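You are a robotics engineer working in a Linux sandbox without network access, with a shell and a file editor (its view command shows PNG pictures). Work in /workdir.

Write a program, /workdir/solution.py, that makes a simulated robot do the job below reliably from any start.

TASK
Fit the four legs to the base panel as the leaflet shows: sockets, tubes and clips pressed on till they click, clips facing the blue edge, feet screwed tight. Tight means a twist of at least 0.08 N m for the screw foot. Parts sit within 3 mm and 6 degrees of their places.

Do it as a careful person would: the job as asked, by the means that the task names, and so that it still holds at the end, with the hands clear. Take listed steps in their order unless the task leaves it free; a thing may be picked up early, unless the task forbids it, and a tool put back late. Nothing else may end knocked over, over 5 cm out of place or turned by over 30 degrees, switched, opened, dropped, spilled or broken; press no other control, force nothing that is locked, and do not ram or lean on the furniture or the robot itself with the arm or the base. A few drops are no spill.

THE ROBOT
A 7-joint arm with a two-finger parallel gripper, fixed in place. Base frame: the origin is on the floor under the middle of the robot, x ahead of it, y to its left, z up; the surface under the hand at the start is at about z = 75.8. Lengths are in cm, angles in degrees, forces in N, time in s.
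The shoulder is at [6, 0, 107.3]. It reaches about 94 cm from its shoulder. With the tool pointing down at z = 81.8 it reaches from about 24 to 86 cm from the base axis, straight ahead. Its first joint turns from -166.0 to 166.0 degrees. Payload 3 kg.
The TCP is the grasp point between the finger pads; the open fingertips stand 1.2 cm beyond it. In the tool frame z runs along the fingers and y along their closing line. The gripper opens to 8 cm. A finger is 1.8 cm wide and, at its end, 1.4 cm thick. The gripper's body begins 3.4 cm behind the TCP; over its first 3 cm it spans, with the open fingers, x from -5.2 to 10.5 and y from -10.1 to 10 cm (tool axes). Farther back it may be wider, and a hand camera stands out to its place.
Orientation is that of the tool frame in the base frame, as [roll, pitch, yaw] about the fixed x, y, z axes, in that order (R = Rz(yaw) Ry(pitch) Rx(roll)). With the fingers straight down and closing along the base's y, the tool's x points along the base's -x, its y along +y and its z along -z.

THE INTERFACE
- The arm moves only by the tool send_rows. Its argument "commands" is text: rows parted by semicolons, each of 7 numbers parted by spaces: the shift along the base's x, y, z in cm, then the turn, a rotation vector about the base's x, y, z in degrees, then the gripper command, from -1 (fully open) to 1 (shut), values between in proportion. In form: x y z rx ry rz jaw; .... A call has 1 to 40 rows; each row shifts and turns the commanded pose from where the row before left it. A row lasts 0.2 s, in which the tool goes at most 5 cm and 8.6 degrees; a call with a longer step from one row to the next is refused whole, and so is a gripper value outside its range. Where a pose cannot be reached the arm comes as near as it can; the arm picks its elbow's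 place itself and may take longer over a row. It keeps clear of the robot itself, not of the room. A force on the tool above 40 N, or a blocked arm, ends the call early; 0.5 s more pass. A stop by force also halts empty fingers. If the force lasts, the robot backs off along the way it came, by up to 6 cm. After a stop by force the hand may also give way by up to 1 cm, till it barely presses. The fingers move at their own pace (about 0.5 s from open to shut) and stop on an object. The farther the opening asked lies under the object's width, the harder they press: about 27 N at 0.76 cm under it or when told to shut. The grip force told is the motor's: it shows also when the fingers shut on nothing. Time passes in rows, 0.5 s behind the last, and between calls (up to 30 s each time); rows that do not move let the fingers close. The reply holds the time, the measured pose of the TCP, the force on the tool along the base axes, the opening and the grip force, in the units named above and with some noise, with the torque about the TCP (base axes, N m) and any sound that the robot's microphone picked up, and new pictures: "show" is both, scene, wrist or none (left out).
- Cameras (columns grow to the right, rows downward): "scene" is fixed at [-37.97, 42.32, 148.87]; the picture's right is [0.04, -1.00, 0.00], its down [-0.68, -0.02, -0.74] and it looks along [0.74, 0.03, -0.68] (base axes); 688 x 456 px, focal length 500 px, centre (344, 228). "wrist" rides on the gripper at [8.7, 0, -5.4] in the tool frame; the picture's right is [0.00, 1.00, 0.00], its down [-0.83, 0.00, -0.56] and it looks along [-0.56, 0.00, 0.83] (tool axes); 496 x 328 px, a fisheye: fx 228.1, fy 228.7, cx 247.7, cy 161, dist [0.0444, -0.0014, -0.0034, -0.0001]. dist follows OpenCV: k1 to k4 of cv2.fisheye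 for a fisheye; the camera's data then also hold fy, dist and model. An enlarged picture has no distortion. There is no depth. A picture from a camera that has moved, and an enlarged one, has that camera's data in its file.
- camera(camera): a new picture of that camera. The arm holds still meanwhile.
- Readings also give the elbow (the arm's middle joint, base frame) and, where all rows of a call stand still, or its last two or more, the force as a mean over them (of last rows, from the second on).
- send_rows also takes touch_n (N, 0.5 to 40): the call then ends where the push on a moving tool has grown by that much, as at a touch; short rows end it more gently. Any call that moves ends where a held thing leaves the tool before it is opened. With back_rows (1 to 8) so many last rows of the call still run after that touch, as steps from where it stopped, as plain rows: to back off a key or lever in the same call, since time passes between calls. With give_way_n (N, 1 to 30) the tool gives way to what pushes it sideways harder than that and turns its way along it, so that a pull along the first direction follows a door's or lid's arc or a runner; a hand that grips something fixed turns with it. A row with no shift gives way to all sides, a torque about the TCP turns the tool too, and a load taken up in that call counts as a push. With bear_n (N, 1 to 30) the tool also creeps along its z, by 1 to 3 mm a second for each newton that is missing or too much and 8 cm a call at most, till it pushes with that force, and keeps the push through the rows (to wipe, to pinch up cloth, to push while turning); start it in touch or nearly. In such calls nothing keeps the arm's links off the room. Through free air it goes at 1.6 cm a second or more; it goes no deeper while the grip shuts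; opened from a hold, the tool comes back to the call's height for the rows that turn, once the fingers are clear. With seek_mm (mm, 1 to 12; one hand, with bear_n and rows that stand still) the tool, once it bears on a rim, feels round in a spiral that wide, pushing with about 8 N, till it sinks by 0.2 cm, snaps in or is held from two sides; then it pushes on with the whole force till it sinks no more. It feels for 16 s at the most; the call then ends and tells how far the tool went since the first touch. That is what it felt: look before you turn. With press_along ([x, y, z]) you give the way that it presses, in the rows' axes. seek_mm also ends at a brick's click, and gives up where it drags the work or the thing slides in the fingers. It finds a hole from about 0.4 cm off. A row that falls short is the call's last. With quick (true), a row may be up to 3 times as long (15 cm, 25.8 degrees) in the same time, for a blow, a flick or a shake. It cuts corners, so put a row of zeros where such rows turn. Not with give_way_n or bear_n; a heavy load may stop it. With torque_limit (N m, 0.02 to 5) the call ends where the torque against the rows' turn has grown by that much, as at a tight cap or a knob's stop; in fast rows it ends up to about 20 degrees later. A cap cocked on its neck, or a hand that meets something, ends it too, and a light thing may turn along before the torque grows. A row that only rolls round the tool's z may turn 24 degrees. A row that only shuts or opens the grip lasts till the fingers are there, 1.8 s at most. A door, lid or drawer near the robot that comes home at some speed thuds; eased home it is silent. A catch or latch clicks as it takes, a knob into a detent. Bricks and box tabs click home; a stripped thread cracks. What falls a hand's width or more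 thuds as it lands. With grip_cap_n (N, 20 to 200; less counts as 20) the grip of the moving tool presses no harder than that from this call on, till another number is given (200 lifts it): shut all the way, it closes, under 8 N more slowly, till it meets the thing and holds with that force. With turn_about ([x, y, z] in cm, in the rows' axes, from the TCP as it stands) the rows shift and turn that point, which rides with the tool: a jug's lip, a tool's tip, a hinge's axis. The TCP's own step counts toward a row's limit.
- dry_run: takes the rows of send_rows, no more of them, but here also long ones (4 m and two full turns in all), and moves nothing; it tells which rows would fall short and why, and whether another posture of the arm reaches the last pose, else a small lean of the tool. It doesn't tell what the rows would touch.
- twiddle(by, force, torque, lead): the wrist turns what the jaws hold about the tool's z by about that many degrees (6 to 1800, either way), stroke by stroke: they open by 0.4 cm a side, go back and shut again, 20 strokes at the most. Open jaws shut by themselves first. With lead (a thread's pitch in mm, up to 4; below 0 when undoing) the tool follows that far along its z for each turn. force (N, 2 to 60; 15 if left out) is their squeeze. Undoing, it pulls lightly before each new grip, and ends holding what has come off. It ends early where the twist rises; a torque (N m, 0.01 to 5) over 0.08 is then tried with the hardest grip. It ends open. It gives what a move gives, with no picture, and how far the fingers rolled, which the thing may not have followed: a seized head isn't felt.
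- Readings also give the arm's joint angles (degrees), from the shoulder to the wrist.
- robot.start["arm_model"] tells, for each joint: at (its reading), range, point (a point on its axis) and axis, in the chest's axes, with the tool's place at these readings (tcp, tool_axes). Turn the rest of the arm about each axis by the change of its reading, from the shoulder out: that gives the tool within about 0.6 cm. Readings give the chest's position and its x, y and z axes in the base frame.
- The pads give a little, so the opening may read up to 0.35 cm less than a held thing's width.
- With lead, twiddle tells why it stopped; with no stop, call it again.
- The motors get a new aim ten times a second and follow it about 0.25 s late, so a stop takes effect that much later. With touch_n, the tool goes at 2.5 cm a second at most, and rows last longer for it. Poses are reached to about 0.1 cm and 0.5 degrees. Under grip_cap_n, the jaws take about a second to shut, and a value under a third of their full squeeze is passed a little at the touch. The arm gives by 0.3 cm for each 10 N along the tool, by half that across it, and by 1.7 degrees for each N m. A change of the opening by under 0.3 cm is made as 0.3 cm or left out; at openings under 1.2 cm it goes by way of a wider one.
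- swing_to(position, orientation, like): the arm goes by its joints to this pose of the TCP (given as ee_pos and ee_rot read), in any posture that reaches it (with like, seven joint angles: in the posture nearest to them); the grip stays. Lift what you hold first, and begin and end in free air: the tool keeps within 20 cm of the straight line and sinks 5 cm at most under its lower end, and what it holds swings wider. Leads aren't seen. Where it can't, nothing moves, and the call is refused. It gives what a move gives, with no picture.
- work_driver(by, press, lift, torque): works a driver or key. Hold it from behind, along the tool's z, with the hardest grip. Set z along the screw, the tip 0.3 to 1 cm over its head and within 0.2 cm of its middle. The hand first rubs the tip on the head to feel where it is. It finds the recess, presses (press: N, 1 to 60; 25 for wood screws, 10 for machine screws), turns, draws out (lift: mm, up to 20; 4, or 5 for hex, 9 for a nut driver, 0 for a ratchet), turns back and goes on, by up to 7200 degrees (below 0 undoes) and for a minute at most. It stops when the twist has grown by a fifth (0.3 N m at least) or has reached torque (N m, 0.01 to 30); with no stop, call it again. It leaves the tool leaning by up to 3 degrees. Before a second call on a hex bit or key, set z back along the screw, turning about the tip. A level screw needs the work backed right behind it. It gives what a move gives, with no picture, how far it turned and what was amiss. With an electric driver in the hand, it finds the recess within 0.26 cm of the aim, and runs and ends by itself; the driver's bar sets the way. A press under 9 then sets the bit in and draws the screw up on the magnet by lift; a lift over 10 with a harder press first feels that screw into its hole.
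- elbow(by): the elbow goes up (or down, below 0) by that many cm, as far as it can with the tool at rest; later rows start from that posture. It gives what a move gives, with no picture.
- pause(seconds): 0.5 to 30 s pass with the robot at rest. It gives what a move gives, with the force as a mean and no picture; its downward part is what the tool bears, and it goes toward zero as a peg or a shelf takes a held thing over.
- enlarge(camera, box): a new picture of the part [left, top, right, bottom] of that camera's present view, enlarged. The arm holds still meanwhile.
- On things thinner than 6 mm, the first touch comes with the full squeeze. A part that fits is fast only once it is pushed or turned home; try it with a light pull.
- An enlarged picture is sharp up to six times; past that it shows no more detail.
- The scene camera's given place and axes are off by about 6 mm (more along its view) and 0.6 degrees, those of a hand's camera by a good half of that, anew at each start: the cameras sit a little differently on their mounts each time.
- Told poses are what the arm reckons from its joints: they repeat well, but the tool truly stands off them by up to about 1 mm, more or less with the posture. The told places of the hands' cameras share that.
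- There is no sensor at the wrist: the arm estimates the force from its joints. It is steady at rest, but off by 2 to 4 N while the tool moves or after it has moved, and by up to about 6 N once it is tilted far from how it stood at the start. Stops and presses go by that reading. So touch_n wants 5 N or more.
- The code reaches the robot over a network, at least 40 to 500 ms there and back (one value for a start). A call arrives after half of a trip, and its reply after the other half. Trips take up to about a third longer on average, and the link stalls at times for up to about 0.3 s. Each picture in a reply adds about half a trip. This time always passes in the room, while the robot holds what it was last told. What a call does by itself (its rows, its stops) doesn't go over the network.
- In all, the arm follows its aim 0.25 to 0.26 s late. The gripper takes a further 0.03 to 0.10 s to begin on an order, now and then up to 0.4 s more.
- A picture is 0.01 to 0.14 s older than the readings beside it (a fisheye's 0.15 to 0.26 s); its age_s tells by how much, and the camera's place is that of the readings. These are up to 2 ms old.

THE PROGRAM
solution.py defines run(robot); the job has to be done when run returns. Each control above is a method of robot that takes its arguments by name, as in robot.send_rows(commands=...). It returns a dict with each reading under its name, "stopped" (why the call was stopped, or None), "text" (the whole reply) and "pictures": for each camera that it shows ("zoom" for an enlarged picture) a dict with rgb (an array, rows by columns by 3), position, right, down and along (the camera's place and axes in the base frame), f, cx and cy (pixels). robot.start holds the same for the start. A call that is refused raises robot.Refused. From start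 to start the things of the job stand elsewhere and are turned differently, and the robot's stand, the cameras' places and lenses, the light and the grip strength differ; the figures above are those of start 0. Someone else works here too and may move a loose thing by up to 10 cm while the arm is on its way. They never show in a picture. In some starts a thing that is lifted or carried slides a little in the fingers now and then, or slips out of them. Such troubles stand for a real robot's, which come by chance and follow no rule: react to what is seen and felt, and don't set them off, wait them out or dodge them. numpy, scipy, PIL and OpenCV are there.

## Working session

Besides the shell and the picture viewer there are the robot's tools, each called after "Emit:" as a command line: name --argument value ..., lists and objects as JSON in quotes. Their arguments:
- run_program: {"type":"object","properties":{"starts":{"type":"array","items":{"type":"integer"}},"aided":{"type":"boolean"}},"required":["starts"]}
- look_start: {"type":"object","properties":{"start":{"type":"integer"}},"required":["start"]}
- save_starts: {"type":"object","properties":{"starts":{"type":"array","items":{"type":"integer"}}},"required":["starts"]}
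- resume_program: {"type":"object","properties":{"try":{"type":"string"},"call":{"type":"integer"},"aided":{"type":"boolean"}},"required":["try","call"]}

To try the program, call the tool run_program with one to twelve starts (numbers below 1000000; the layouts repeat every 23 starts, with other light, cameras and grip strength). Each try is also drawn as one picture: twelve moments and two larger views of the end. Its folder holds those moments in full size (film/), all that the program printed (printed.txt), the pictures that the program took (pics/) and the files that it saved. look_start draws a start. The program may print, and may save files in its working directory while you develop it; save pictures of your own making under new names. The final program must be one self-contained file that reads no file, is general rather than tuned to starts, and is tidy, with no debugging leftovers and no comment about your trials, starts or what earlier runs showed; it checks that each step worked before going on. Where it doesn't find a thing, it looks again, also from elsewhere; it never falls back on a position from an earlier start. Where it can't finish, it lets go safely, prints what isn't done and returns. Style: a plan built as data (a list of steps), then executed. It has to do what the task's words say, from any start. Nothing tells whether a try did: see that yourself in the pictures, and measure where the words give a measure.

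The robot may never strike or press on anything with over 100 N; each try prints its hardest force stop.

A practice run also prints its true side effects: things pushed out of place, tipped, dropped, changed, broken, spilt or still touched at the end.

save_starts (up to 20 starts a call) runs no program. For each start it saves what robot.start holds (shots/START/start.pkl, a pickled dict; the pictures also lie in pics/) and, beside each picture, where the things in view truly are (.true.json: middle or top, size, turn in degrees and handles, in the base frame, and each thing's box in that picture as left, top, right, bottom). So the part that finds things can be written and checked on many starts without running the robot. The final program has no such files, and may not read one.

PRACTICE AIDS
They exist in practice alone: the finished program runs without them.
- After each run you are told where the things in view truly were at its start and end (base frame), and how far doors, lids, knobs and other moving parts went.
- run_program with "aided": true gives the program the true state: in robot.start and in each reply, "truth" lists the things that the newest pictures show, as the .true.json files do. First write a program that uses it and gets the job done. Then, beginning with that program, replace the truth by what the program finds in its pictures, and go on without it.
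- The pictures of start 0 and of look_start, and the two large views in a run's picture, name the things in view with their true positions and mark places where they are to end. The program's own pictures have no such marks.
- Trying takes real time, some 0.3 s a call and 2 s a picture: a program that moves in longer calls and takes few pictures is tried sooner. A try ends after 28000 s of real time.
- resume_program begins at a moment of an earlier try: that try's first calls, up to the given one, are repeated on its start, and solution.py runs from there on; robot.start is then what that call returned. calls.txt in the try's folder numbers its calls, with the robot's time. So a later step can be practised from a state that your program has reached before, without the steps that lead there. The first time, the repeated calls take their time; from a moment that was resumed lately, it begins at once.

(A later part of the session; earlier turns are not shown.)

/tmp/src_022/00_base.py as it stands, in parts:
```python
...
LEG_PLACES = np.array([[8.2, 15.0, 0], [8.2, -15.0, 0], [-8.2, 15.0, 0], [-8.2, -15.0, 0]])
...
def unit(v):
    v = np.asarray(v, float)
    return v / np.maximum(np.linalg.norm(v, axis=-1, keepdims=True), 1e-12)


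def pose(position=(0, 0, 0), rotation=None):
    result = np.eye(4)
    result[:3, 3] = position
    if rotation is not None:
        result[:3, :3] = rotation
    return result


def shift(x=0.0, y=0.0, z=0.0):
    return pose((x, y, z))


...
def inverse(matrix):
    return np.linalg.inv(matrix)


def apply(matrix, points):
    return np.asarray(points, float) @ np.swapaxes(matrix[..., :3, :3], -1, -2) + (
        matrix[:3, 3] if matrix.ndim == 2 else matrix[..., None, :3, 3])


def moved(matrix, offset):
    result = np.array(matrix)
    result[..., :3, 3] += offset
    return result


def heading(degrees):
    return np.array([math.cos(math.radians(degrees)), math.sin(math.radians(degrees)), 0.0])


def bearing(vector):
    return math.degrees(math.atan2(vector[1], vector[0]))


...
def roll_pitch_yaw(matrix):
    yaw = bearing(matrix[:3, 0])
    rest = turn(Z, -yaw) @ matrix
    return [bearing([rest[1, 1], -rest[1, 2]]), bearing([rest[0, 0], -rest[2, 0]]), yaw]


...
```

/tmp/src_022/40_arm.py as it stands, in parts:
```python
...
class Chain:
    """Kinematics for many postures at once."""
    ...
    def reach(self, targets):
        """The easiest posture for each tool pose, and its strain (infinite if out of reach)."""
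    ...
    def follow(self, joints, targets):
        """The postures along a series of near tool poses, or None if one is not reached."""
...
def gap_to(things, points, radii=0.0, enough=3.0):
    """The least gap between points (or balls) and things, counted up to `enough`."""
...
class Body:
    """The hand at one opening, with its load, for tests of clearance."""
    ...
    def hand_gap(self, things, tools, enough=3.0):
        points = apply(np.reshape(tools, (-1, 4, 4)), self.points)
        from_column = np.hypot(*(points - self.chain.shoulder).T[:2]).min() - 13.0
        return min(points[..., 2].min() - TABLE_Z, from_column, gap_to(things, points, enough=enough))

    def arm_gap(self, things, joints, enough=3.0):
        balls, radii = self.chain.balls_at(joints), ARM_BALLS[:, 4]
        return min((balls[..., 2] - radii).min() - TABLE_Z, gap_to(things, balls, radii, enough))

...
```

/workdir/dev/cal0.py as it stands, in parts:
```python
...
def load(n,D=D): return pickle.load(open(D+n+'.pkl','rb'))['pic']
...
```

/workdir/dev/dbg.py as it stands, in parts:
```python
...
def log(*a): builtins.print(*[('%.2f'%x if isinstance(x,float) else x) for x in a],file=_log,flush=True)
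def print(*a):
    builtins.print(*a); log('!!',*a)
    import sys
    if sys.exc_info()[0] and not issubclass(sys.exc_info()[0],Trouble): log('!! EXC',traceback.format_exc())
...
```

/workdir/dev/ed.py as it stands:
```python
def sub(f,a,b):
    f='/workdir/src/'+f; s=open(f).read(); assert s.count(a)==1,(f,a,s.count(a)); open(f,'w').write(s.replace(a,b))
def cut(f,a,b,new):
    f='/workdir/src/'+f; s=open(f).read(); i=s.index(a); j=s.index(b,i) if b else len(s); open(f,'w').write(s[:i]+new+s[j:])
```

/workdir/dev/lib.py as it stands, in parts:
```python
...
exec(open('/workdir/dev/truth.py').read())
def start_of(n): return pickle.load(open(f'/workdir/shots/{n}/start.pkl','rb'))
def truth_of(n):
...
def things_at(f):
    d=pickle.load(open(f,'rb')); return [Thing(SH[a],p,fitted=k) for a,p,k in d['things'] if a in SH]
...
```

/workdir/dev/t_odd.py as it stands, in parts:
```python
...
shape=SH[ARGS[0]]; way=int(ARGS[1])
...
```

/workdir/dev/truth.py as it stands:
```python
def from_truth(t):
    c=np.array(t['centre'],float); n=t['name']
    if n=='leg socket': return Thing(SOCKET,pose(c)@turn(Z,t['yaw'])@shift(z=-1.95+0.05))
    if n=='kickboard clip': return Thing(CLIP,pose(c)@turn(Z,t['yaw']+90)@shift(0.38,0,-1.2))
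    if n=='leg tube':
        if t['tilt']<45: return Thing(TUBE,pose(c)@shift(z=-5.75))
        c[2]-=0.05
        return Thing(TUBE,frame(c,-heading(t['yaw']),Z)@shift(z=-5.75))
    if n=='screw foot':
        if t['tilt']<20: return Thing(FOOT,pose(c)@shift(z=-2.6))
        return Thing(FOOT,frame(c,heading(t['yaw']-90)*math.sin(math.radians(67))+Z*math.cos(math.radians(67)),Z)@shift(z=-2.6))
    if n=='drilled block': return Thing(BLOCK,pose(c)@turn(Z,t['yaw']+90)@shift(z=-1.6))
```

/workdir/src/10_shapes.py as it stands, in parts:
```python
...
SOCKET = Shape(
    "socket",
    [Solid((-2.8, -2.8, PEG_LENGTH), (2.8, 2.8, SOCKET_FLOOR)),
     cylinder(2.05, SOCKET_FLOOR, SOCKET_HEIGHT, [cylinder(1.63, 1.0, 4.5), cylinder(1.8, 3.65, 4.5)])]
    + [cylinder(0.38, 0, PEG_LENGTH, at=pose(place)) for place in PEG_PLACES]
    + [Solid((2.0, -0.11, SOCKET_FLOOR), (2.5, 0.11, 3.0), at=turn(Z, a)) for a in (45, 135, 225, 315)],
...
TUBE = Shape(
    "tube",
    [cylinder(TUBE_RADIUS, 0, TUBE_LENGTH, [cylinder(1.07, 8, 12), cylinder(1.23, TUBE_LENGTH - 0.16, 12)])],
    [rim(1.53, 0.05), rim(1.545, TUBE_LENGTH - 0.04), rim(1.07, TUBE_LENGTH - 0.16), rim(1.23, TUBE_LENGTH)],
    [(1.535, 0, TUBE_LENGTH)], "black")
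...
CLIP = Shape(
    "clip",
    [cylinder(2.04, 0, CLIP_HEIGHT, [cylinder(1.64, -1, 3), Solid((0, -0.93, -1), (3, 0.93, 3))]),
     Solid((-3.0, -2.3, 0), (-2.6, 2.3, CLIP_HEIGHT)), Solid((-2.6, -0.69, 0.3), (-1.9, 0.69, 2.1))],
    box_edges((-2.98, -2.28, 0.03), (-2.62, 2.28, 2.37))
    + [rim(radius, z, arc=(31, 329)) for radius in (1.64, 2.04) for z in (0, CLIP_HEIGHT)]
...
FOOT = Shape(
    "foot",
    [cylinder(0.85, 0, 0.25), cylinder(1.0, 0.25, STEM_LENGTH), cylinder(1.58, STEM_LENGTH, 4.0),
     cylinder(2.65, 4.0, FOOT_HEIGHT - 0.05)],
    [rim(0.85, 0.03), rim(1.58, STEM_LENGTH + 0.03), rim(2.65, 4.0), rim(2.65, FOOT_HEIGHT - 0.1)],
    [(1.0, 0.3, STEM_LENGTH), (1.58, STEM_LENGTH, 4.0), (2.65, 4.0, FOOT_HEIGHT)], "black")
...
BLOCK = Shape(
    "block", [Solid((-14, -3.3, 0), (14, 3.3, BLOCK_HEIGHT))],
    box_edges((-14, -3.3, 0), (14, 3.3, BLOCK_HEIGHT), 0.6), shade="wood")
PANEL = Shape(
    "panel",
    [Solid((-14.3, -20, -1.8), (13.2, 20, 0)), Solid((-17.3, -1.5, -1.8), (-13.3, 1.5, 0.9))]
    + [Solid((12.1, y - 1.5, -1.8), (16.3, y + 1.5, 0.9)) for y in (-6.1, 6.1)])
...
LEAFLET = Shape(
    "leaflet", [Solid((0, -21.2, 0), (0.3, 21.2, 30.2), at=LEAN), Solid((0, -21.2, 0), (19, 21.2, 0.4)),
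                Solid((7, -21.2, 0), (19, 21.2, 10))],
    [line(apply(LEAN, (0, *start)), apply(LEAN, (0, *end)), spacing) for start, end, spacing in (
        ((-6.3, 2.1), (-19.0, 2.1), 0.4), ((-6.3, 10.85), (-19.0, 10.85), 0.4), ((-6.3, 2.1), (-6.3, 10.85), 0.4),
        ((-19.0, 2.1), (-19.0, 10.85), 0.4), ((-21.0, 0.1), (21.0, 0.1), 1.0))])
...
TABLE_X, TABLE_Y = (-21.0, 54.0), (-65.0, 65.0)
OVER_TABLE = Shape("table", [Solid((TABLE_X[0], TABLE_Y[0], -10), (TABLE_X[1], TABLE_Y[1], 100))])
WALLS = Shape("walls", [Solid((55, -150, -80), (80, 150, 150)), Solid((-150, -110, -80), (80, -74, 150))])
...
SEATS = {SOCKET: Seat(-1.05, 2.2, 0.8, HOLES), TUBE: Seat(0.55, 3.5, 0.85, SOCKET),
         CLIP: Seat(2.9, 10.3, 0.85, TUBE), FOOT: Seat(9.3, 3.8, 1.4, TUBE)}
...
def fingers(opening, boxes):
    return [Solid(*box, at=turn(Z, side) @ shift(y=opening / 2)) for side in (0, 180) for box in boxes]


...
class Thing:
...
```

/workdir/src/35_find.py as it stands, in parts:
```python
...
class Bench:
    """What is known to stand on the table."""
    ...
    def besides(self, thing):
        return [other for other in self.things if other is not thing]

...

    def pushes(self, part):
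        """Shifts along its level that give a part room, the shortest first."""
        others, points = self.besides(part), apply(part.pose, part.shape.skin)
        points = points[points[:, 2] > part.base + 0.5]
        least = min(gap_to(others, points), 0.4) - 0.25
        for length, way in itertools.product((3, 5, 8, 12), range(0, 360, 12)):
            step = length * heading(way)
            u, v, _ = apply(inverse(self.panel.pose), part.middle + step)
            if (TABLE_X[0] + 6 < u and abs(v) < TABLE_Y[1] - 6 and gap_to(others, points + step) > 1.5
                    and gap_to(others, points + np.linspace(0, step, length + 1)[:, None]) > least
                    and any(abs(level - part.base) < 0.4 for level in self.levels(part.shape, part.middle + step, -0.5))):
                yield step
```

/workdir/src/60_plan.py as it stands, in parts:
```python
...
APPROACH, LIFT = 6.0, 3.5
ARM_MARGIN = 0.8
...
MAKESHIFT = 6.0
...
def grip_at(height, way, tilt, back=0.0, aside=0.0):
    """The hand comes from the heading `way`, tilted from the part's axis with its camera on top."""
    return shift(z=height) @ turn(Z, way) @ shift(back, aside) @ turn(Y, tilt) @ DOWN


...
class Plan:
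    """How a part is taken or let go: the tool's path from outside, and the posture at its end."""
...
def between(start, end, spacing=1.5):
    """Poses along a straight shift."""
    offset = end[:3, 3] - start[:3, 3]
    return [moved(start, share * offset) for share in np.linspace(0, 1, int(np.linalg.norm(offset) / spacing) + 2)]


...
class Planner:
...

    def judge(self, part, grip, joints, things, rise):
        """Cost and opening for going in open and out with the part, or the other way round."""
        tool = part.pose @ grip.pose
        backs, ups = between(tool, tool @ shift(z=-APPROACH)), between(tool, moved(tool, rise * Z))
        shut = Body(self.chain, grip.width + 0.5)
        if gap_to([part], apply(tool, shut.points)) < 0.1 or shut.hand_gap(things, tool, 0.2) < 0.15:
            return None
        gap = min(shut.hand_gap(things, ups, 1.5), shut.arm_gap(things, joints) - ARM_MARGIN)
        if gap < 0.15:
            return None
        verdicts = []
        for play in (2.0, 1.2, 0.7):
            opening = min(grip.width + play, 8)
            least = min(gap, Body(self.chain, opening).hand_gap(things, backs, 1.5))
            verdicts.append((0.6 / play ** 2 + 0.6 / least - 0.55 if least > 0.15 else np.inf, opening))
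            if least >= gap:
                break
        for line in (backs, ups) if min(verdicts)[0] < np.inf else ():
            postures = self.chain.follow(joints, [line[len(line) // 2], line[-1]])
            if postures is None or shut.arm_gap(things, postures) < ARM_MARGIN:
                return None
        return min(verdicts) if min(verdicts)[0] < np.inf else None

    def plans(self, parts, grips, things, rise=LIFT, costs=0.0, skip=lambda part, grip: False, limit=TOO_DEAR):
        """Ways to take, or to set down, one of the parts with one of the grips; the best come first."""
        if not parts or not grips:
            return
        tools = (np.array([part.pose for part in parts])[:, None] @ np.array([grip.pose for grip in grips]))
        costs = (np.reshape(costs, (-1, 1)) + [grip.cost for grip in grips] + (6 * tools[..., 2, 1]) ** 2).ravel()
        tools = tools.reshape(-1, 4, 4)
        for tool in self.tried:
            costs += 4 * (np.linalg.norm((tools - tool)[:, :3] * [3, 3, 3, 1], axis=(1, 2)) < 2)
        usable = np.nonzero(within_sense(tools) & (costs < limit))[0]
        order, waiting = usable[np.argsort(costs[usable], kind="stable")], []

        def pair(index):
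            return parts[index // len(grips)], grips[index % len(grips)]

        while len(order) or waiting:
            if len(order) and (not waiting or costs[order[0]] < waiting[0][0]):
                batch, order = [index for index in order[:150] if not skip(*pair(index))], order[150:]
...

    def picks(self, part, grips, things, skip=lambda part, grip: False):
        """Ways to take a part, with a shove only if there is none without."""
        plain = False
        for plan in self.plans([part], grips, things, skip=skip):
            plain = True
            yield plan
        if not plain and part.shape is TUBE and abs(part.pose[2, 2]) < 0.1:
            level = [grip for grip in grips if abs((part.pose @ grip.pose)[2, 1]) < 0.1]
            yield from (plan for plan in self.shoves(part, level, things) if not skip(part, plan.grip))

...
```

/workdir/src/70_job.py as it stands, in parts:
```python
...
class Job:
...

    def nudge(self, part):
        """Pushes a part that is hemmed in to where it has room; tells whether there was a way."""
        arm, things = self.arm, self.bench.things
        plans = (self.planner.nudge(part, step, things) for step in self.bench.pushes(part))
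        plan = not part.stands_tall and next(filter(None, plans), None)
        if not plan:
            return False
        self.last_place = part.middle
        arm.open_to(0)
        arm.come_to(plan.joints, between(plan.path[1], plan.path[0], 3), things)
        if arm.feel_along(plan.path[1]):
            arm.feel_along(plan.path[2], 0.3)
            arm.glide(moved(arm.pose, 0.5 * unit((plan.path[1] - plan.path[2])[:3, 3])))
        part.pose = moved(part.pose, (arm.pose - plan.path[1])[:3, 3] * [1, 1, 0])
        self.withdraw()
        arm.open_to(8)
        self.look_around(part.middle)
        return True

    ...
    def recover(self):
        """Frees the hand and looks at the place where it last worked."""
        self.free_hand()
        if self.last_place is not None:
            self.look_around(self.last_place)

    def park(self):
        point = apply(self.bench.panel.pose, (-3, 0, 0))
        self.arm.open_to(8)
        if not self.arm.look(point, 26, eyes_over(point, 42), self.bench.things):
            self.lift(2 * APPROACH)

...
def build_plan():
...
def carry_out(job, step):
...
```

View /tmp/m.png

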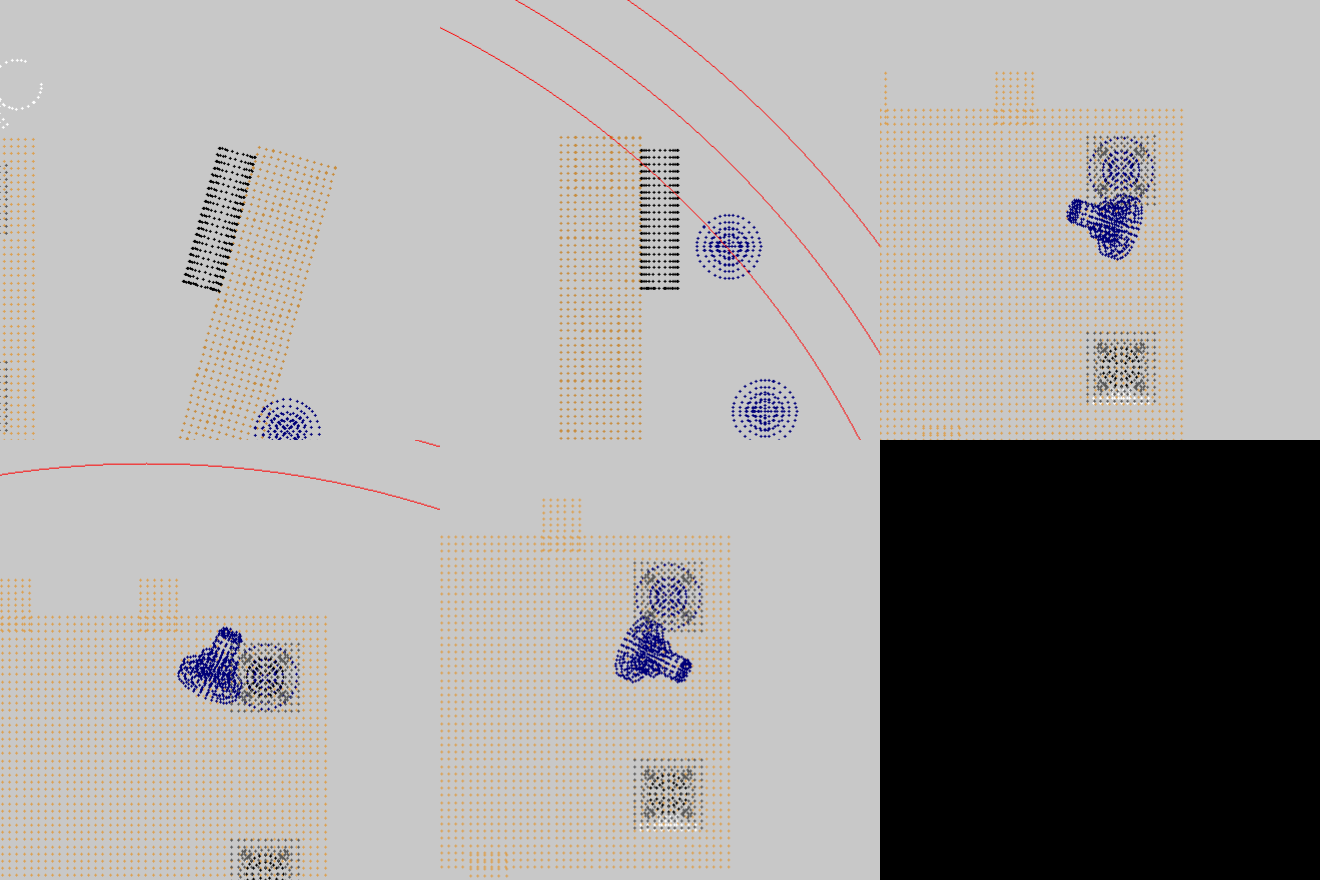

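```bash
cd /workdir; cat > /tmp/e.py <<'E'
exec(open('/workdir/dev/ed.py').read())
cut('35_find.py','''    def pushes(self, part):''',None,'''    def pushes(self, part):
        """Shifts along its level that give a part room, the shortest first."""
        others, skin = self.besides(part), apply(part.pose, part.shape.skin)
        low, high = skin[skin[:, 2] > part.base + 0.5], skin[skin[:, 2] > part.base + 1.6]
        least = min(gap_to(others, low), 0.4) - 0.25
        for length, way in itertools.product((3, 5, 8, 12), range(0, 360, 12)):
            step = length * heading(way)
            u, v, _ = apply(inverse(self.panel.pose), part.middle + step)
            levels = np.array(self.levels(part.shape, part.middle + step, -0.5))
            if (TABLE_X[0] + 6 < u and abs(v) < TABLE_Y[1] - 6 and any(abs(levels - part.base) < 0.4)
                    and gap_to(others, high + step) > 1.4
                    and gap_to(others, low + np.linspace(0, step, length + 1)[:, None]) > least):
                yield step
''')
cut('60_plan.py','''    def nudge(self, part''','''    def picks(self, part''','''    def nudges(self, part, step, things):
        """Ways to push a part by a step with the shut fingers."""
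        body, way = Body(self.chain, 0), unit(step)
        others, points = [thing for thing in things if thing is not part], apply(part.pose, part.shape.skin)
        ahead = points @ way
        contact = points[ahead < ahead.min() + 0.8].mean(0)
        starts = []
        for tilt, roll, aside in itertools.product(
                (0, 25, -25, 45, -45, 60, -60), range(0, 360, 20), (0, 0.6, -0.6)):
            start = pose(contact + aside * np.cross(Z, way)) @ grip_at(0, bearing(way) + roll, tilt)
            hand = apply(start, body.points)
            lead = (hand[hand[:, 2] < hand[:, 2].min() + 2] @ way).max()
            start = moved(start, (part.base + 0.5 - hand[:, 2].min()) * Z + (ahead.min() - 0.6 - lead) * way)
            if body.hand_gap(things, start, 0.3) > 0.2 and not self.was_tried(start[None]).any():
                starts.append(start)
        for start, joints, strain in zip(starts, *self.chain.reach(starts)) if starts else ():
            end = moved(start, step + 0.6 * way)
            path = [start @ shift(z=-APPROACH), start, end, end @ shift(z=-APPROACH)]
            down, onward = between(*path[:2]), between(*path[1:3], 0.7) + between(*path[2:])
            if strain < MAKESHIFT and body.hand_gap(things, down) > 0.2 and body.hand_gap(others, onward) > 0.2:
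                lines = [self.chain.follow(joints, line) for line in (down[::-2], onward[::3])]
                if all(line is not None and body.arm_gap(others, line) > ARM_MARGIN for line in lines):
                    yield Plan(strain, part, None, joints, 0, path[:3])

''')
sub('60_plan.py','''        for tool in self.tried:
            costs += 4 * (np.linalg.norm((tools - tool)[:, :3] * [3, 3, 3, 1], axis=(1, 2)) < 2)
''','''        costs += 4 * self.was_tried(tools)
''')
sub('60_plan.py','''    def judge(self''','''    def was_tried(self, tools):
        """How often each of the tool poses, or one like it, has been tried in this step."""
        return sum((np.linalg.norm((tools - tool)[:, :3] * [3, 3, 3, 1], axis=(1, 2)) < 2 for tool in self.tried),
                   np.zeros(len(tools)))

    def judge(self''')
sub('70_job.py','''        plans = (self.planner.nudge(part, step, things) for step in self.bench.pushes(part))
        plan = not part.stands_tall and next(filter(None, plans), None)
        if not plan:
            return False
        self.last_place = part.middle
''','''        plans = (plan for step in self.bench.pushes(part) for plan in self.planner.nudges(part, step, things))
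        plan = not part.stands_tall and next(plans, None)
        if not plan:
            return False
        self.last_place = part.middle
        self.planner.tried.append(plan.path[1])
''')
E
python /tmp/e.py; export OMP_NUM_THREADS=1 HEM=1; (timeout 570 python dev/t_odd.py tube 1 107 114 108 115 116 117 118 119 200 201 202 203 204 205 206 207 > /tmp/o1 & (timeout 380 python dev/t_odd.py foot 2 112 114 115 116 200 201 202 203 204 205 206 207; timeout 180 python dev/t_odd.py foot 1 118 119 100 101 102 103 104 105) > /tmp/o2; wait) 2>&1; cat /tmp/o1 /tmp/o2 | cut -c1-250
```

```text
block tube 1 107 ok 74s takes 2 at 7 -36 z74 r53 room 0.0  ['nudge tube True 3.1cm 1s']
block tube 1 114 FAIL 59s takes 0 at 5 -43 z74 r78 room 0.0  ['nudge tube False 0.0cm 6s', 'no tube can be gripped', 'nudge tube False 0.0cm 6s', 'no tube can be gripped']
block tube 1 108 ok 107s takes 2 at -9 43 z74 r70 room 0.1  ['nudge tube True 3.1cm 0s', 'nudge tube True 3.1cm 3s']
socket tube 1 115 ok 6s takes 1 at -4 15 z76 r54 room 0.3  
socket tube 1 116 ok 27s takes 2 at 6 19 z76 r62 room 0.3  
panel tube 1 117 ok 27s takes 2 at 3 -22 z74 r53 room 0.0  
panel tube 1 118 ok 6s takes 1 at -2 -22 z74 r45 room 0.1  
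socket foot 2 112 ok 34s takes 2 at 4 -13 z76 r55 room -0.0  ['nudge foot True 3.1cm 6s', 'nudge foot True 3.1cm 2s', 'there is no way to set the part down']
block foot 2 114 ok 20s takes 2 at 5 -44 z74 r78 room -0.0  ['nudge foot True 3.1cm 0s', 'nudge foot True 3.1cm 0s']
socket foot 2 115 FAIL 71s takes 0 at 10 -11 z76 r64 room 0.0  ['nudge foot False 0.0cm 29s', 'no foot can be gripped', 'nudge foot False 0.0cm 28s', 'no foot can be gripped']
socket foot 2 116 ok 13s takes 1 at 3 -14 z76 r52 room 0.2  ['nudge foot True 3.1cm 4s']
panel foot 2 200 ok 2s takes 1 at 0 -22 z74 r63 room 0.0  
block foot 2 201 ok 2s takes 1 at 7 44 z74 r67 room 0.0  
socket foot 2 202 ok 36s takes 1 at 9 11 z76 r60 room 0.4  ['nudge foot True 3.1cm 1s', 'nudge foot True 3.1cm 1s', 'nudge foot True 3.1cm 1s', 'nudge foot True 3.1cm 1s']
socket foot 2 203 ok 21s takes 2 at -9 9 z76 r42 room 0.0  ['nudge foot True 3.1cm 7s']
block foot 2 204 ok 9s takes 1 at -12 -32 z74 r47 room -0.0  ['nudge foot True 3.1cm 0s']
socket foot 2 205 ok 14s takes 1 at 9 -10 z76 r66 room -0.0  ['nudge foot True 3.1cm 4s']
panel foot 2 206 ok 3s takes 1 at 20 -5 z74 r66 room 0.3  
block foot 2 207 ok 6s takes 2 at 6 -48 z74 r57 room 0.0  
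block foot 1 118 ok 6s takes 2 at -2 -33 z74 r50 room 1.1  
block foot 1 119 ok 5s takes 2 at 6 45 z74 r63 room 1.1  
socket foot 1 100 FAIL 35s takes 0 at 13 -13 z76 r71 room 1.1  ['nudge foot False 0.0cm 9s', 'no foot can be gripped', 'nudge foot False 0.0cm 9s', 'no foot can be gripped']
panel foot 1 101 ok 7s takes 2 at 10 23 z74 r58 room 1.1  
panel foot 1 102 ok 7s takes 2 at 19 -9 z74 r70 room 0.9  
panel foot 1 103 ok 6s takes 2 at -5 -23 z74 r48 room 1.1  
block foot 1 104 ok 5s takes 2 at -12 32 z74 r46 room 1.1  
block foot 1 105 ok 7s takes 2 at -4 44 z74 r68 room 1.1  
```

```bash
cd /workdir; cat dev/probe5.py; sed -n 340,346p runs/022_start37/calls.txt | cut -c1-160; grep -n "picture" runs/022_start37/log.txt | sed -n '45,55p'
```

```text
def run(robot):
    import pickle as pk
    st=dict(robot.start); full=pk.load(open('/workdir/shots/11/start.pkl','rb'))
    for k in ('arm_model','pictures'): st[k]=st.get(k) or full[k]
    class Rb:
        start=st; Refused=robot.Refused
        def __getattr__(s,n): return getattr(robot,n)
    arm=Arm(Rb()); arm.jaw=1.0
    arm.mount=pk.load(open('/workdir/runs/014_start34/v0196.pkl','rb'))['mount']
    tube=Thing(TUBE,pose((63.2,20,76.35)))
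    def see(tag):
        v=arm.picture(tube.middle+3*Z,6)
        l=[(t['name'][-6:],t['centre'],t['tilt']) for t in _S['truth'] if np.hypot(*(np.array(t['centre'][:2])-(63.2,20)))<1.5]
        f=max((fit(replace(tube,pose=tube.pose@turn(Y,a)),[v],(),(0.1,0.05,0.05,0.3,3,1),tube.pose,(0.4,0.2,0.1,0.05)) for a in (-3,0,3)),key=lambda t:t.score)
        log(tag,'g',arm.reply['grip_force'],l,'top',apply(f.pose,11.5*Z),float(f.score))
    def down(n):
        for i in range(n): arm.rows([[0, 0, -0.15, 0, 0, 0], np.zeros(6), np.zeros(6)])
    for i in range(3):
        down(1)
        if arm.has_clicked(): break
    home=arm.pose
    def ease(): arm.rows([[0, 0, 0.035 * max(arm.force[2] - 3.1, 0), 0, 0, 0], np.zeros(6), np.zeros(6)])
    def ramp(ws,step='0 0 0 0 0 0',**k):
        arm.jaw=1-ws[-1]/4
        arm.call('send_rows',commands='; '.join('%s %.4f'%(step,1-w/4) for w in ws),**k)
    def again(**k):
        ramp([0],**k); arm.rest(3)
        for i in range(10):
            down(1)
            if arm.force[2]>20: break
        ease(); see('again')
    ease(); see('eased')
    ramp([2.6,3.3,3.7,5.1]); see('a'); again()
    ramp([3.3,5.1]); see('b'); again()
    ramp([2.6]); ramp([5.1]); see('c 2.6 then wide'); again()
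    ramp([2.75]); see('d1'); ramp([3.25]); see('d2'); ramp([5.1]); see('d3'); again()
    ramp([2.4,2.6,2.8,2.9,3.0,3.1,3.2,3.3,3.4,3.5,3.6,3.8,4.2,5.1],'0 0 0.002 0 0 0'); see('e'); again(grip_cap_n=20)
    ramp([3.3]); see('f1'); ramp([5.1]); see('f2'); again(grip_cap_n=200)
    arm.rows([[0,0,0.12,0,0,0]]+[np.zeros(6)]*2); ramp([5.1]); see('g pulled then wide')
340 592.5 s send_rows
341 593.8 s send_rows
342 594.9 s send_rows
343 597.0 s send_rows
344 597.1 s enlarge
345 628.2 s send_rows
346 630.3 s swing_to
370:    295 picture [89.3  4.5 75.5] 7
377:    299 picture [93.1  0.1 75.6] 8.00
391:    310 picture [46.6 25.5 80.9] 6.50
403:    320 picture [46.6 25.4 77.4] 8.00
415:    330 picture [33.1 33.1 85.7] 8.00
431:    343 picture [33.1 33.1 82.1] 8.00
439:    347 picture [33.1 33.1 75.8] 19
442:    350 picture [33.1 33.1 75.8] 19
450:    354 picture [33.1 33.1 75.8] 19
453:    357 picture [33.1 33.1 75.8] 19
461:    361 picture [33.1 33.1 75.8] 19
```

Emit:
save_starts --starts '[37,38,41]'

```text
shots/37: start.pkl, pics/000_scene.true.json, pics/000_wrist.true.json
shots/38: start.pkl, pics/000_scene.true.json, pics/000_wrist.true.json
shots/41: start.pkl, pics/000_scene.true.json, pics/000_wrist.true.json
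```

```bash
cd /workdir; cat > dev/resume.py <<'E'
# resumes the job from a saved picture's bench; RESUME = (start, view file, steps to run)
def run(robot):
    import pickle as pk
    n,f,count=RESUME; st=dict(robot.start); full=pk.load(open(f'/workdir/shots/{n}/start.pkl','rb')); D=pk.load(open('/workdir/runs/'+f,'rb'))
    for k in ('arm_model','pictures'): st[k]=full[k]
    class Rb:
        start=st; Refused=robot.Refused
        def __getattr__(s,n): return getattr(robot,n)
    job=_S['job']=Job(Rb()); SH={s.name:s for s in (SOCKET,TUBE,CLIP,FOOT,BLOCK,PANEL,WALLS,LEAFLET)}
    th=[Thing(SH[a],p,fitted=k) for a,p,k in D['things']]; job.bench=Bench(th[0].pose); job.bench.things+=th[2:]
    job.arm.mount=D['mount']; job.arm.table=Thing(OVER_TABLE,th[0].pose); job.last_place=D['point']
    for t in th[2:]:
        if t.fitted and t.shape in SEATS: job.legs[int(np.linalg.norm((apply(th[0].pose,LEG_PLACES)-t.middle)[:,:2],axis=1).argmin())][t.shape]=t
    job.recover()
    steps=[s for s in build_plan()[2:-1] if (s.arguments[0] not in job.legs[s.arguments[1]] if len(s.arguments)==2 else FOOT not in job.legs[s.arguments[0]])]
    for s in steps[:count]:
        if not carry_out(job,replace(s,tries=5)): break
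    job.park(); log('END T',time.time()-_t0)
E
echo "RESUME=(37,'022_start37/v0347.pkl',1)" > /tmp/r.py; dev/mk dev/resume.py /tmp/r.py
```

```text
(no output)
```

Emit:
resume_program --try "022_start37" --call 348 --aided true

```text
start 37: the program ran to its end; ended at 4172 s after 1001 calls; force stops 0; side effects: none; picture: runs/024_start37/film.png
truly, at the start (base frame, cm): leg socket middle [18.4, 34.1, 75.9], turned -140.0 degrees; leg socket middle [61.4, 1.1, 75.9], turned -101.0 degrees; leg socket middle [33.2, 50.6, 75.9], turned 44.0 degrees; leg socket middle [85.1, 23.1, 75.9], turned 112.0 degrees; leg tube middle [21.7, 43.4, 75.6], turned 66.0 degrees; leg tube middle [72.4, 14.0, 75.6], turned 122.0 degrees; leg tube middle [32.2, 71.7, 75.6], turned 90.0 degrees; leg tube middle [93.1, 0.2, 75.6], turned -49.0 degrees; kickboard clip middle [52.9, 47.1, 75.2], turned 52.0 degrees; kickboard clip middle [72.1, 30.5, 75.2], turned -134.0 degrees; screw foot middle [6.9, 51.3, 76.6], turned 138.0 degrees; screw foot middle [86.0, -4.8, 76.6], turned 96.0 degrees; screw foot middle [16.3, 62.0, 76.6], turned 88.0 degrees; screw foot middle [78.4, -16.6, 76.6], turned -146.0 degrees; drilled block middle [75.0, -0.7, 75.6], turned -45.0 degrees
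truly, at the end (base frame, cm): leg socket middle [54.3, 11.9, 76.8], turned -135.0 degrees; leg socket middle [65.9, 23.5, 76.7], turned 45.0 degrees; leg socket middle [44.7, 44.7, 76.7], turned -135.0 degrees; leg socket middle [33.1, 33.1, 76.7], turned -45.0 degrees; leg tube middle [23.6, 48.5, 75.6], turned -47.0 degrees; leg tube middle [65.9, 23.5, 82.1], turned -55.0 degrees; leg tube middle [44.7, 44.7, 82.1], turned -25.0 degrees; leg tube middle [33.1, 33.1, 82.1], turned 93.0 degrees; kickboard clip middle [52.9, 47.1, 75.2], turned 52.0 degrees; kickboard clip middle [72.1, 30.5, 75.2], turned -134.0 degrees; screw foot middle [6.9, 51.3, 76.6], turned 138.0 degrees; screw foot middle [86.0, -4.8, 76.6], turned 96.0 degrees; screw foot middle [16.3, 62.0, 76.6], turned 88.0 degrees; screw foot middle [78.4, -16.6, 76.6], turned -146.0 degrees
press on the front right tube: swing_to was refused: it found no way there; nothing moved
press on the front right tube: no tube can be gripped
press on the front right tube: no tube can be gripped
press on the front right tube: no tube can be gripped
press on the front right tube: no tube can be gripped
```

```bash
cd /workdir; grep -n -E '^(!!|==|NUDGE|take|stock|recover|set_down|route|vote)' runs/024_start37/log.txt | cut -c1-170 | head -70
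```

```text
1:recover
9:stock [0, 0, 0, 0, 0] l1.00 b1.00 b1.00 f1.00 f1.00 f1.00 f1.00 c1.00 c1.00 t1.00 T 358.30
10:== tube 3 T 358.30
16:vote tube 11 11.50 1.00 up 0.0 TRUE-est [0.07 0.01 0.02] yaw -48.0 tilt 90
33:stock [0, 0, 0, 0, 0] l1.00 b1.00 b1.00 f1.00 f1.00 f1.00 f1.00 c1.00 c1.00 t0.65 T 434.31
34:NUDGE tube [27.45 49.86 75.58] True
40:vote tube 31 0.00 -1.00 up -0.0 TRUE-est [ 0.06  0.01 -0.01] yaw -48.0 tilt 90
59:stock [0, 0, 0, 0, 0] l1.00 b1.00 b1.00 f1.00 f1.00 f1.00 f1.00 c1.00 c1.00 t0.68 T 511.58
60:NUDGE tube [27.42 49.85 75.61] True
66:vote tube 53 0.00 -1.00 up -0.0 TRUE-est [0.06 0.02 0.01] yaw -48.0 tilt 90
84:stock [0, 0, 0, 0, 0] l1.00 b1.00 b1.00 f1.00 f1.00 f1.00 f1.00 c1.00 c1.00 t0.66 T 586.20
85:NUDGE tube [27.3  49.66 75.59] True
91:vote tube 74 0.00 -1.00 up -0.0 TRUE-est [ 0.01 -0.02 -0.  ] yaw -48.0 tilt 90
109:stock [0, 0, 0, 0, 0] l1.00 b1.00 b1.00 f1.00 f1.00 f1.00 f1.00 c1.00 c1.00 t0.64 T 667.82
110:NUDGE tube [27.38 49.83 75.6 ] True
116:vote tube 95 0.00 -1.00 up -0.0 TRUE-est [ 0.09  0.02 -0.01] yaw -48.0 tilt 90
133:stock [0, 0, 0, 0, 0] l1.00 b1.00 b1.00 f1.00 f1.00 f1.00 f1.00 c1.00 c1.00 t0.67 T 745.08
134:NUDGE tube [27.34 49.81 75.61] True
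140:vote tube 115 0.00 -1.00 up -0.0 TRUE-est [0.07 0.04 0.  ] yaw -48.0 tilt 90
159:stock [0, 0, 0, 0, 0] l1.00 b1.00 b1.00 f1.00 f1.00 f1.00 f1.00 c1.00 c1.00 t0.67 T 824.35
160:NUDGE tube [27.36 49.77 75.6 ] True
166:vote tube 137 0.00 -1.00 up -0.0 TRUE-est [ 0.02 -0.02 -0.  ] yaw -48.0 tilt 90
184:stock [0, 0, 0, 0, 0] l1.00 b1.00 b1.00 f1.00 f1.00 f1.00 f1.00 c1.00 c1.00 t0.67 T 900.50
185:NUDGE tube [27.39 49.8  75.6 ] True
191:vote tube 158 0.00 -1.00 up -0.0 TRUE-est [0.09 0.02 0.  ] yaw -48.0 tilt 90
209:stock [0, 0, 0, 0, 0] l1.00 b1.00 b1.00 f1.00 f1.00 f1.00 f1.00 c1.00 c1.00 t0.67 T 971.93
210:NUDGE tube [27.28 49.79 75.6 ] True
216:vote tube 179 0.00 -1.00 up -0.0 TRUE-est [ 0.04 -0.    0.  ] yaw -48.0 tilt 90
223:!! press on the front right tube: swing_to was refused: it found no way there; nothing moved
224:recover
233:stock [0, 0, 0, 0, 0] l1.00 b1.00 b1.00 f1.00 f1.00 f1.00 f1.00 c1.00 c1.00 t0.67 T 1041.72
234:== tube 3 T 1041.72
252:stock [0, 0, 0, 0, 0] l1.00 b1.00 b1.00 f1.00 f1.00 f1.00 f1.00 c1.00 c1.00 t0.68 T 1113.02
253:NUDGE tube [27.25 50.42 75.62] True
259:vote tube 214 0.00 -1.00 up -0.0 TRUE-est [0.04 0.01 0.01] yaw -48.0 tilt 90
277:stock [0, 0, 0, 0, 0] l1.00 b1.00 b1.00 f1.00 f1.00 f1.00 f1.00 c1.00 c1.00 t0.67 T 1183.72
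278:NUDGE tube [27.18 50.41 75.59] True
284:vote tube 235 0.00 -1.00 up -0.0 TRUE-est [ 0.   -0.01  0.  ] yaw -48.0 tilt 90
301:stock [0, 0, 0, 0, 0] l1.00 b1.00 b1.00 f1.00 f1.00 f1.00 f1.00 c1.00 c1.00 t0.69 T 1256.63
302:NUDGE tube [27.28 50.4  75.6 ] True
308:vote tube 255 0.00 -1.00 up -0.0 TRUE-est [0.06 0.   0.01] yaw -48.0 tilt 90
325:stock [0, 0, 0, 0, 0] l1.00 b1.00 b1.00 f1.00 f1.00 f1.00 f1.00 c1.00 c1.00 t0.67 T 1330.80
326:NUDGE tube [27.33 50.47 75.59] True
332:vote tube 275 0.00 -1.00 up -0.0 TRUE-est [ 0.01  0.01 -0.01] yaw -48.0 tilt 90
350:stock [0, 0, 0, 0, 0] l1.00 b1.00 b1.00 f1.00 f1.00 f1.00 f1.00 c1.00 c1.00 t0.67 T 1410.29
351:NUDGE tube [27.38 50.47 75.61] True
357:vote tube 296 0.00 -1.00 up -0.0 TRUE-est [ 0.08  0.   -0.01] yaw -48.0 tilt 90
374:stock [0, 0, 0, 0, 0] l1.00 b1.00 b1.00 f1.00 f1.00 f1.00 f1.00 c1.00 c1.00 t0.67 T 1491.78
375:NUDGE tube [27.24 50.46 75.61] True
381:vote tube 316 0.00 -1.00 up -0.0 TRUE-est [0.05 0.01 0.01] yaw -48.0 tilt 90
398:stock [0, 0, 0, 0, 0] l1.00 b1.00 b1.00 f1.00 f1.00 f1.00 f1.00 c1.00 c1.00 t0.79 T 1571.07
399:NUDGE tube [23.28 46.95 75.59] True
404:vote tube 335 0.00 -1.00 up -0.0 TRUE-est [-0.01 -0.04  0.06] yaw -48.0 tilt 90
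421:stock [0, 0, 0, 0, 0] l1.00 b1.00 b1.00 f1.00 f1.00 f1.00 f1.00 c1.00 c1.00 t0.64 T 1647.45
422:NUDGE tube [27.09 51.14 75.54] True
427:vote tube 354 0.00 -1.00 up -0.0 TRUE-est [ 0.05 -0.05  0.02] yaw -47.0 tilt 90
445:stock [0, 0, 0, 0, 0] l1.00 b1.00 b1.00 f1.00 f1.00 f1.00 f1.00 c1.00 c1.00 t0.66 T 1713.32
446:NUDGE tube [27.87 51.22 75.58] True
451:vote tube 374 0.00 -1.00 up -0.0 TRUE-est [ 0.02 -0.05  0.03] yaw -47.0 tilt 90
470:stock [0, 0, 0, 0, 0] l1.00 b1.00 b1.00 f1.00 f1.00 f1.00 f1.00 c1.00 c1.00 t0.68 T 1778.46
471:NUDGE tube [27.66 51.92 75.57] True
472:!! press on the front right tube: no tube can be gripped
473:recover
481:stock [0, 0, 0, 0, 0] l1.00 b1.00 b1.00 f1.00 f1.00 f1.00 f1.00 c1.00 c1.00 t0.68 T 1783.55
482:== tube 3 T 1783.55
487:vote tube 402 0.00 -1.00 up -0.0 TRUE-est [ 0.05 -0.01  0.02] yaw -47.0 tilt 90
505:stock [0, 0, 0, 0, 0] l1.00 b1.00 b1.00 f1.00 f1.00 f1.00 f1.00 c1.00 c1.00 t0.65 T 1851.64
506:NUDGE tube [27.83 51.2  75.58] True
511:vote tube 422 0.00 -1.00 up -0.0 TRUE-est [ 0.05 -0.02  0.03] yaw -47.0 tilt 90
530:stock [0, 0, 0, 0, 0] l1.00 b1.00 b1.00 f1.00 f1.00 f1.00 f1.00 c1.00 c1.00 t0.68 T 1918.68
```

```bash
cd /workdir; sed -n 16,34p runs/024_start37/log.txt | cut -c1-200; echo; sed -n 381,399p runs/024_start37/log.txt | cut -c1-200;  sed -n 217,223p runs/024_start37/log.txt | cut -c1-220
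```

```text
vote tube 11 11.50 1.00 up 0.0 TRUE-est [0.07 0.01 0.02] yaw -48.0 tilt 90
    12 send_ 678.50 [10.04, 44.58, 88.54] [-144.8, 11.9, -106.4] F [0.6, -1.6, -0.7] w 0.00 q    
    13 swing 682.60 [17.03, 46.95, 86.95] [153.3, -38.5, 62.3] F [-1.5, -0.2, -0.8] w 0.00 q [83, 10, 1, 144, -90, 39, -68] dq 4.7  
    14 swing 686.60 [21.49, 44.22, 83.46] [-180.0, 44.8, -139.9] F [1.2, 0.1, -0.8] w 0.00 q [79, 13, -6, 145, -127, 27, -204] dq 1.8  
    15 send_ 687.90 [21.53, 44.32, 83.49] [180.0, 45.3, -140.0] F [0.4, 0.5, -1.2] w 0.00 q    
    16 send_ 691.40 [24.76, 46.89, 79.12] [-179.7, 45.0, -139.8] F [0.8, -1.9, -0.3] w 0.00 q   {'touch_n': 9} 
    17 send_ 695.00 [28.45, 47.03, 79.28] [179.8, 44.7, -140.2] F [-0.1, -1.4, -1.7] w 0.00 q   {'touch_n': 9} 
    18 send_ 696.00 [27.99, 47.05, 79.23] [179.8, 44.7, -140.2] F [0.6, -1.2, -0.6] w 0.00 q    
    19 send_ 698.30 [24.7, 44.36, 83.5] [179.8, 44.7, -140.2] F [1.0, -0.1, -2.2] w 0.00 q    
    20 send_ 699.50 [24.71, 44.36, 83.49] [179.8, 44.7, -140.2] F [1.0, -0.1, -2.2] w 8.01 q    
    21 swing 701.80 [23.21, 45.81, 90.01] [153.8, 19.0, 149.1] F [-1.0, -0.5, -0.7] w 8.01 q [74, 4, -5, 145, -74, 22, -196] dq 0.5  
    22 swing 704.10 [22.78, 47.27, 97.4] [167.4, -15.4, 95.0] F [-2.1, 0.4, -0.8] w 8.01 q [74, -6, -4, 148, -16, 19, -189] dq 0.5  
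    23 send_ 704.90 [22.79, 47.26, 97.38] [167.3, -15.4, 95.1] F [-1.7, 0.1, -0.4] w 8.01 q    
    24 picture [27.4 49.9 75.8] 19
    25 swing 707.20 [28.05, 45.74, 97.65] [-169.8, -12.7, 25.5] F [-1.1, 0.8, -0.1] w 8.01 q [68, -4, -4, 145, 0, 23, -142] dq 3.6  
    26 send_ 708.00 [28.02, 45.74, 97.65] [-169.9, -12.8, 25.7] F [-1.2, 0.7, -0.2] w 8.01 q    
    27 picture [27.4 49.9 75.8] 19
stock [0, 0, 0, 0, 0] l1.00 b1.00 b1.00 f1.00 f1.00 f1.00 f1.00 c1.00 c1.00 t0.65 T 434.31
NUDGE tube [27.45 49.86 75.58] True

vote tube 316 0.00 -1.00 up -0.0 TRUE-est [0.05 0.01 0.01] yaw -48.0 tilt 90
    317 send_ 1790.20 [11.63, 43.44, 89.69] [-163.2, 23.2, -130.1] F [-0.8, 0.2, -0.3] w 0.00 q    
    318 swing 1792.90 [12.76, 56.04, 85.22] [171.0, 16.2, -102.1] F [-1.7, -0.4, 0.3] w 0.00 q [44, 25, 34, 134, -23, 9, 17] dq 0.5  
    319 swing 1795.40 [32.33, 62.89, 83.47] [179.7, 45.0, -88.1] F [-2.5, 0.3, -1.0] w 0.00 q [25, 51, 42, 119, 1, -15, -48] dq 4.9  
    320 send_ 1796.70 [32.19, 62.79, 83.46] [-179.7, 44.8, -87.7] F [-1.2, -0.2, -0.2] w 0.00 q    
    321 send_ 1800.30 [32.05, 67.08, 79.34] [179.7, 45.0, -88.6] F [-1.0, -1.7, 1.1] w 0.00 q   {'touch_n': 9} 
    322 send_ 1803.80 [31.06, 63.72, 79.24] [-179.6, 44.8, -87.7] F [0.1, -0.5, -1.4] w 0.00 q   {'touch_n': 9} 
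    323 send_ 1804.80 [31.16, 64.25, 79.24] [-179.6, 44.8, -87.7] F [-0.6, -1.9, -0.5] w 0.00 q    
    324 send_ 1806.80 [31.24, 60.02, 83.48] [-179.6, 44.8, -87.7] F [-1.2, 0.9, -0.6] w 0.00 q    
    325 send_ 1808.10 [31.29, 60.01, 83.46] [-179.5, 45.2, -87.5] F [-0.7, 0.7, -0.3] w 8.01 q    
    326 swing 1810.00 [25.15, 56.49, 84.05] [173.7, 9.9, -97.6] F [-1.9, 0.1, -1.9] w 8.01 q [48, 28, 22, 123, -3, 22, -14] dq 0.4  
    327 swing 1811.90 [21.22, 48.95, 97.91] [-172.8, -10.7, -123.2] F [-1.4, 0.8, -1.0] w 8.01 q [71, 7, 3, 122, -5, 64, 19] dq 3.4  
    328 send_ 1812.70 [21.26, 49.03, 97.86] [-172.7, -10.9, -123.3] F [-1.8, 0.8, -1.7] w 8.01 q    
    329 picture [23.3 46.9 75.8] 19
    330 swing 1814.90 [25.22, 47.27, 97.95] [174.9, -9.9, -88.0] F [-2.4, -0.1, 0.5] w 8.01 q [64, 6, 3, 124, 0, 62, -24] dq 3.3  
    331 send_ 1815.70 [25.22, 47.26, 97.97] [174.9, -10.0, -88.0] F [-2.6, -0.4, 0.1] w 8.01 q    
    332 picture [23.3 46.9 75.8] 19
stock [0, 0, 0, 0, 0] l1.00 b1.00 b1.00 f1.00 f1.00 f1.00 f1.00 c1.00 c1.00 t0.79 T 1571.07
NUDGE tube [23.28 46.95 75.59] True
    180 send_ 1289.20 [11.66, 43.48, 89.69] [-163.4, 23.1, -130.2] F [1.5, -0.7, -1.3] w 0.00 q    
    181 swing 1290.80 [12.23, 40.41, 93.44] [-166.1, 20.0, -138.1] F [-0.1, 1.3, -0.3] w 0.00 q [85, -10, 2, 154, -40, 39, 79] dq 3.1  
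    182 swing 1292.30 [9.34, 36.67, 94.73] [-172.6, 8.3, -144.0] F [-1.8, 1.1, 0.3] w 0.00 q [106, -20, -19, 159, -26, 44, 72] dq 4.6  
    183 swing 1294.00 [12.18, 39.29, 82.38] [-174.6, 9.9, -150.0] F [-2.0, 0.2, 0.8] w 0.00 q [129, 10, -45, 157, -15, 15, 69] dq 2.7  
    184 swing 1294.00 [12.18, 39.29, 82.38] [-174.6, 9.9, -150.0] F [-2.0, 0.2, 0.8] w 0.00 q [129, 10, -45, 157, -15, 15, 69] dq 31.7  
    185 send_ 1299.40 [20.7, 43.18, 83.55] [-177.7, 31.6, -150.2] F [-1.5, 0.4, -2.1] w 0.00 q    out of reach, approached as far as the arm can: row 20 (row 20: the arm would meet the robot's body; short by 0.6 cm and 1
!! press on the front right tube: swing_to was refused: it found no way there; nothing moved
```

```bash
cd /workdir; cat > /tmp/e.py <<'E'
exec(open('/workdir/dev/ed.py').read())
sub('60_plan.py','''            hand = apply(start, body.points)
            lead = (hand[hand[:, 2] < hand[:, 2].min() + 2] @ way).max()
            start = moved(start, (part.base + 0.5 - hand[:, 2].min()) * Z + (ahead.min() - 0.6 - lead) * way)
''','''            tips = apply(start, body.points[body.points[:, 2] > -1])
            start = moved(start, (part.base + 0.5 - tips[:, 2].min()) * Z + (ahead.min() - 0.6 - max(tips @ way)) * way)
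''')
E
python /tmp/e.py; cat > /tmp/a.py <<'E'
exec(open('/workdir/dev/lib.py').read())
th=things_at('runs/024_start37/v0011.pkl'); b=Bench(th[0].pose); b.things=th; b.panel=th[0]; ch=Chain(start_of(37)); P=Planner(ch)
part=[t for t in th if t.shape is TUBE and not t.fitted][0]; print(part.middle,part.pose[:3,2])
for s in b.pushes(part):
    p=next(P.nudges(part,s,th),None); print(s,p and (p.path[1][:3,3],np.round(roll_pitch_yaw(p.path[1])),p.joints.round()))
E
python /tmp/a.py | head -50
```

```text
[24.53 49.5  75.58] [-0.74 -0.67  0.01]
[3. 0. 0.] None
[2.93 0.62 0.  ] None
[2.74 1.22 0.  ] None
[-1.5 -2.6  0. ] (array([30.05, 56.35, 75.69]), array([-180.,   -0.,  140.]), array([ 80.,  41., -12., 110.,  16.,  30.,  96.]))
[-0.93 -2.85  0.  ] None
[-0.31 -2.98  0.  ] None
[ 0.31 -2.98  0.  ] None
[ 0.93 -2.85  0.  ] None
[ 1.5 -2.6  0. ] None
[ 2.01 -2.23  0.  ] None
[ 2.43 -1.76  0.  ] None
[ 2.74 -1.22  0.  ] None
[ 2.93 -0.62  0.  ] None
[5. 0. 0.] None
[4.89 1.04 0.  ] None
[4.57 2.03 0.  ] None
[4.05 2.94 0.  ] (array([18.09, 43.69, 75.69]), array([-180.,   -0.,  -64.]), array([ 75.,  25.,  -0., 144.,   0.,  11., -41.]))
[-2.5  -4.33  0.  ] (array([30.05, 56.35, 75.69]), array([-180.,   -0.,  140.]), array([ 80.,  41., -12., 110.,  16.,  30.,  96.]))
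[-1.55 -4.76  0.  ] None
[-0.52 -4.97  0.  ] None
[ 0.52 -4.97  0.  ] None
[ 1.55 -4.76  0.  ] None
[ 2.5  -4.33  0.  ] None
[ 3.35 -3.72  0.  ] None
[ 4.05 -2.94  0.  ] None
[ 4.57 -2.03  0.  ] None
[ 4.89 -1.04  0.  ] None
[8. 0. 0.] None
[7.83 1.66 0.  ] None
[7.31 3.25 0.  ] None
[6.47 4.7  0.  ] (array([18.09, 43.69, 75.69]), array([-180.,   -0.,  -64.]), array([ 75.,  25.,  -0., 144.,   0.,  11., -41.]))
[-4.   -6.93  0.  ] (array([30.05, 56.35, 75.69]), array([-180.,   -0.,  140.]), array([ 80.,  41., -12., 110.,  16.,  30.,  96.]))
[-2.47 -7.61  0.  ] None
[-0.84 -7.96  0.  ] None
[ 0.84 -7.96  0.  ] None
[ 2.47 -7.61  0.  ] None
[ 4.   -6.93  0.  ] None
[ 5.35 -5.95  0.  ] None
[ 6.47 -4.7   0.  ] None
[ 7.31 -3.25  0.  ] None
[ 7.83 -1.66  0.  ] None
[12.  0.  0.] None
[11.74  2.49  0.  ] None
[10.96  4.88  0.  ] None
[9.71 7.05 0.  ] (array([18.09, 43.69, 75.69]), array([-180.,   -0.,  -64.]), array([ 75.,  25.,  -0., 144.,   0.,  11., -41.]))
[-8.03 -8.92  0.  ] (array([30.27, 54.39, 75.69]), array([-180.,   -0.,   48.]), array([  66.,   38.,   -0.,  115.,    0.,   27., -162.]))
[ -6.   -10.39   0.  ] (array([30.05, 56.35, 75.69]), array([-180.,   -0.,  140.]), array([ 80.,  41., -12., 110.,  16.,  30.,  96.]))
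[ -3.71 -11.41   0.  ] None
[ -1.25 -11.93   0.  ] None
```

```bash
cd /workdir; sed -i 's/tries=5/tries=2/' dev/resume.py; dev/mk dev/resume.py /tmp/r.py
```

```text
(no output)
```

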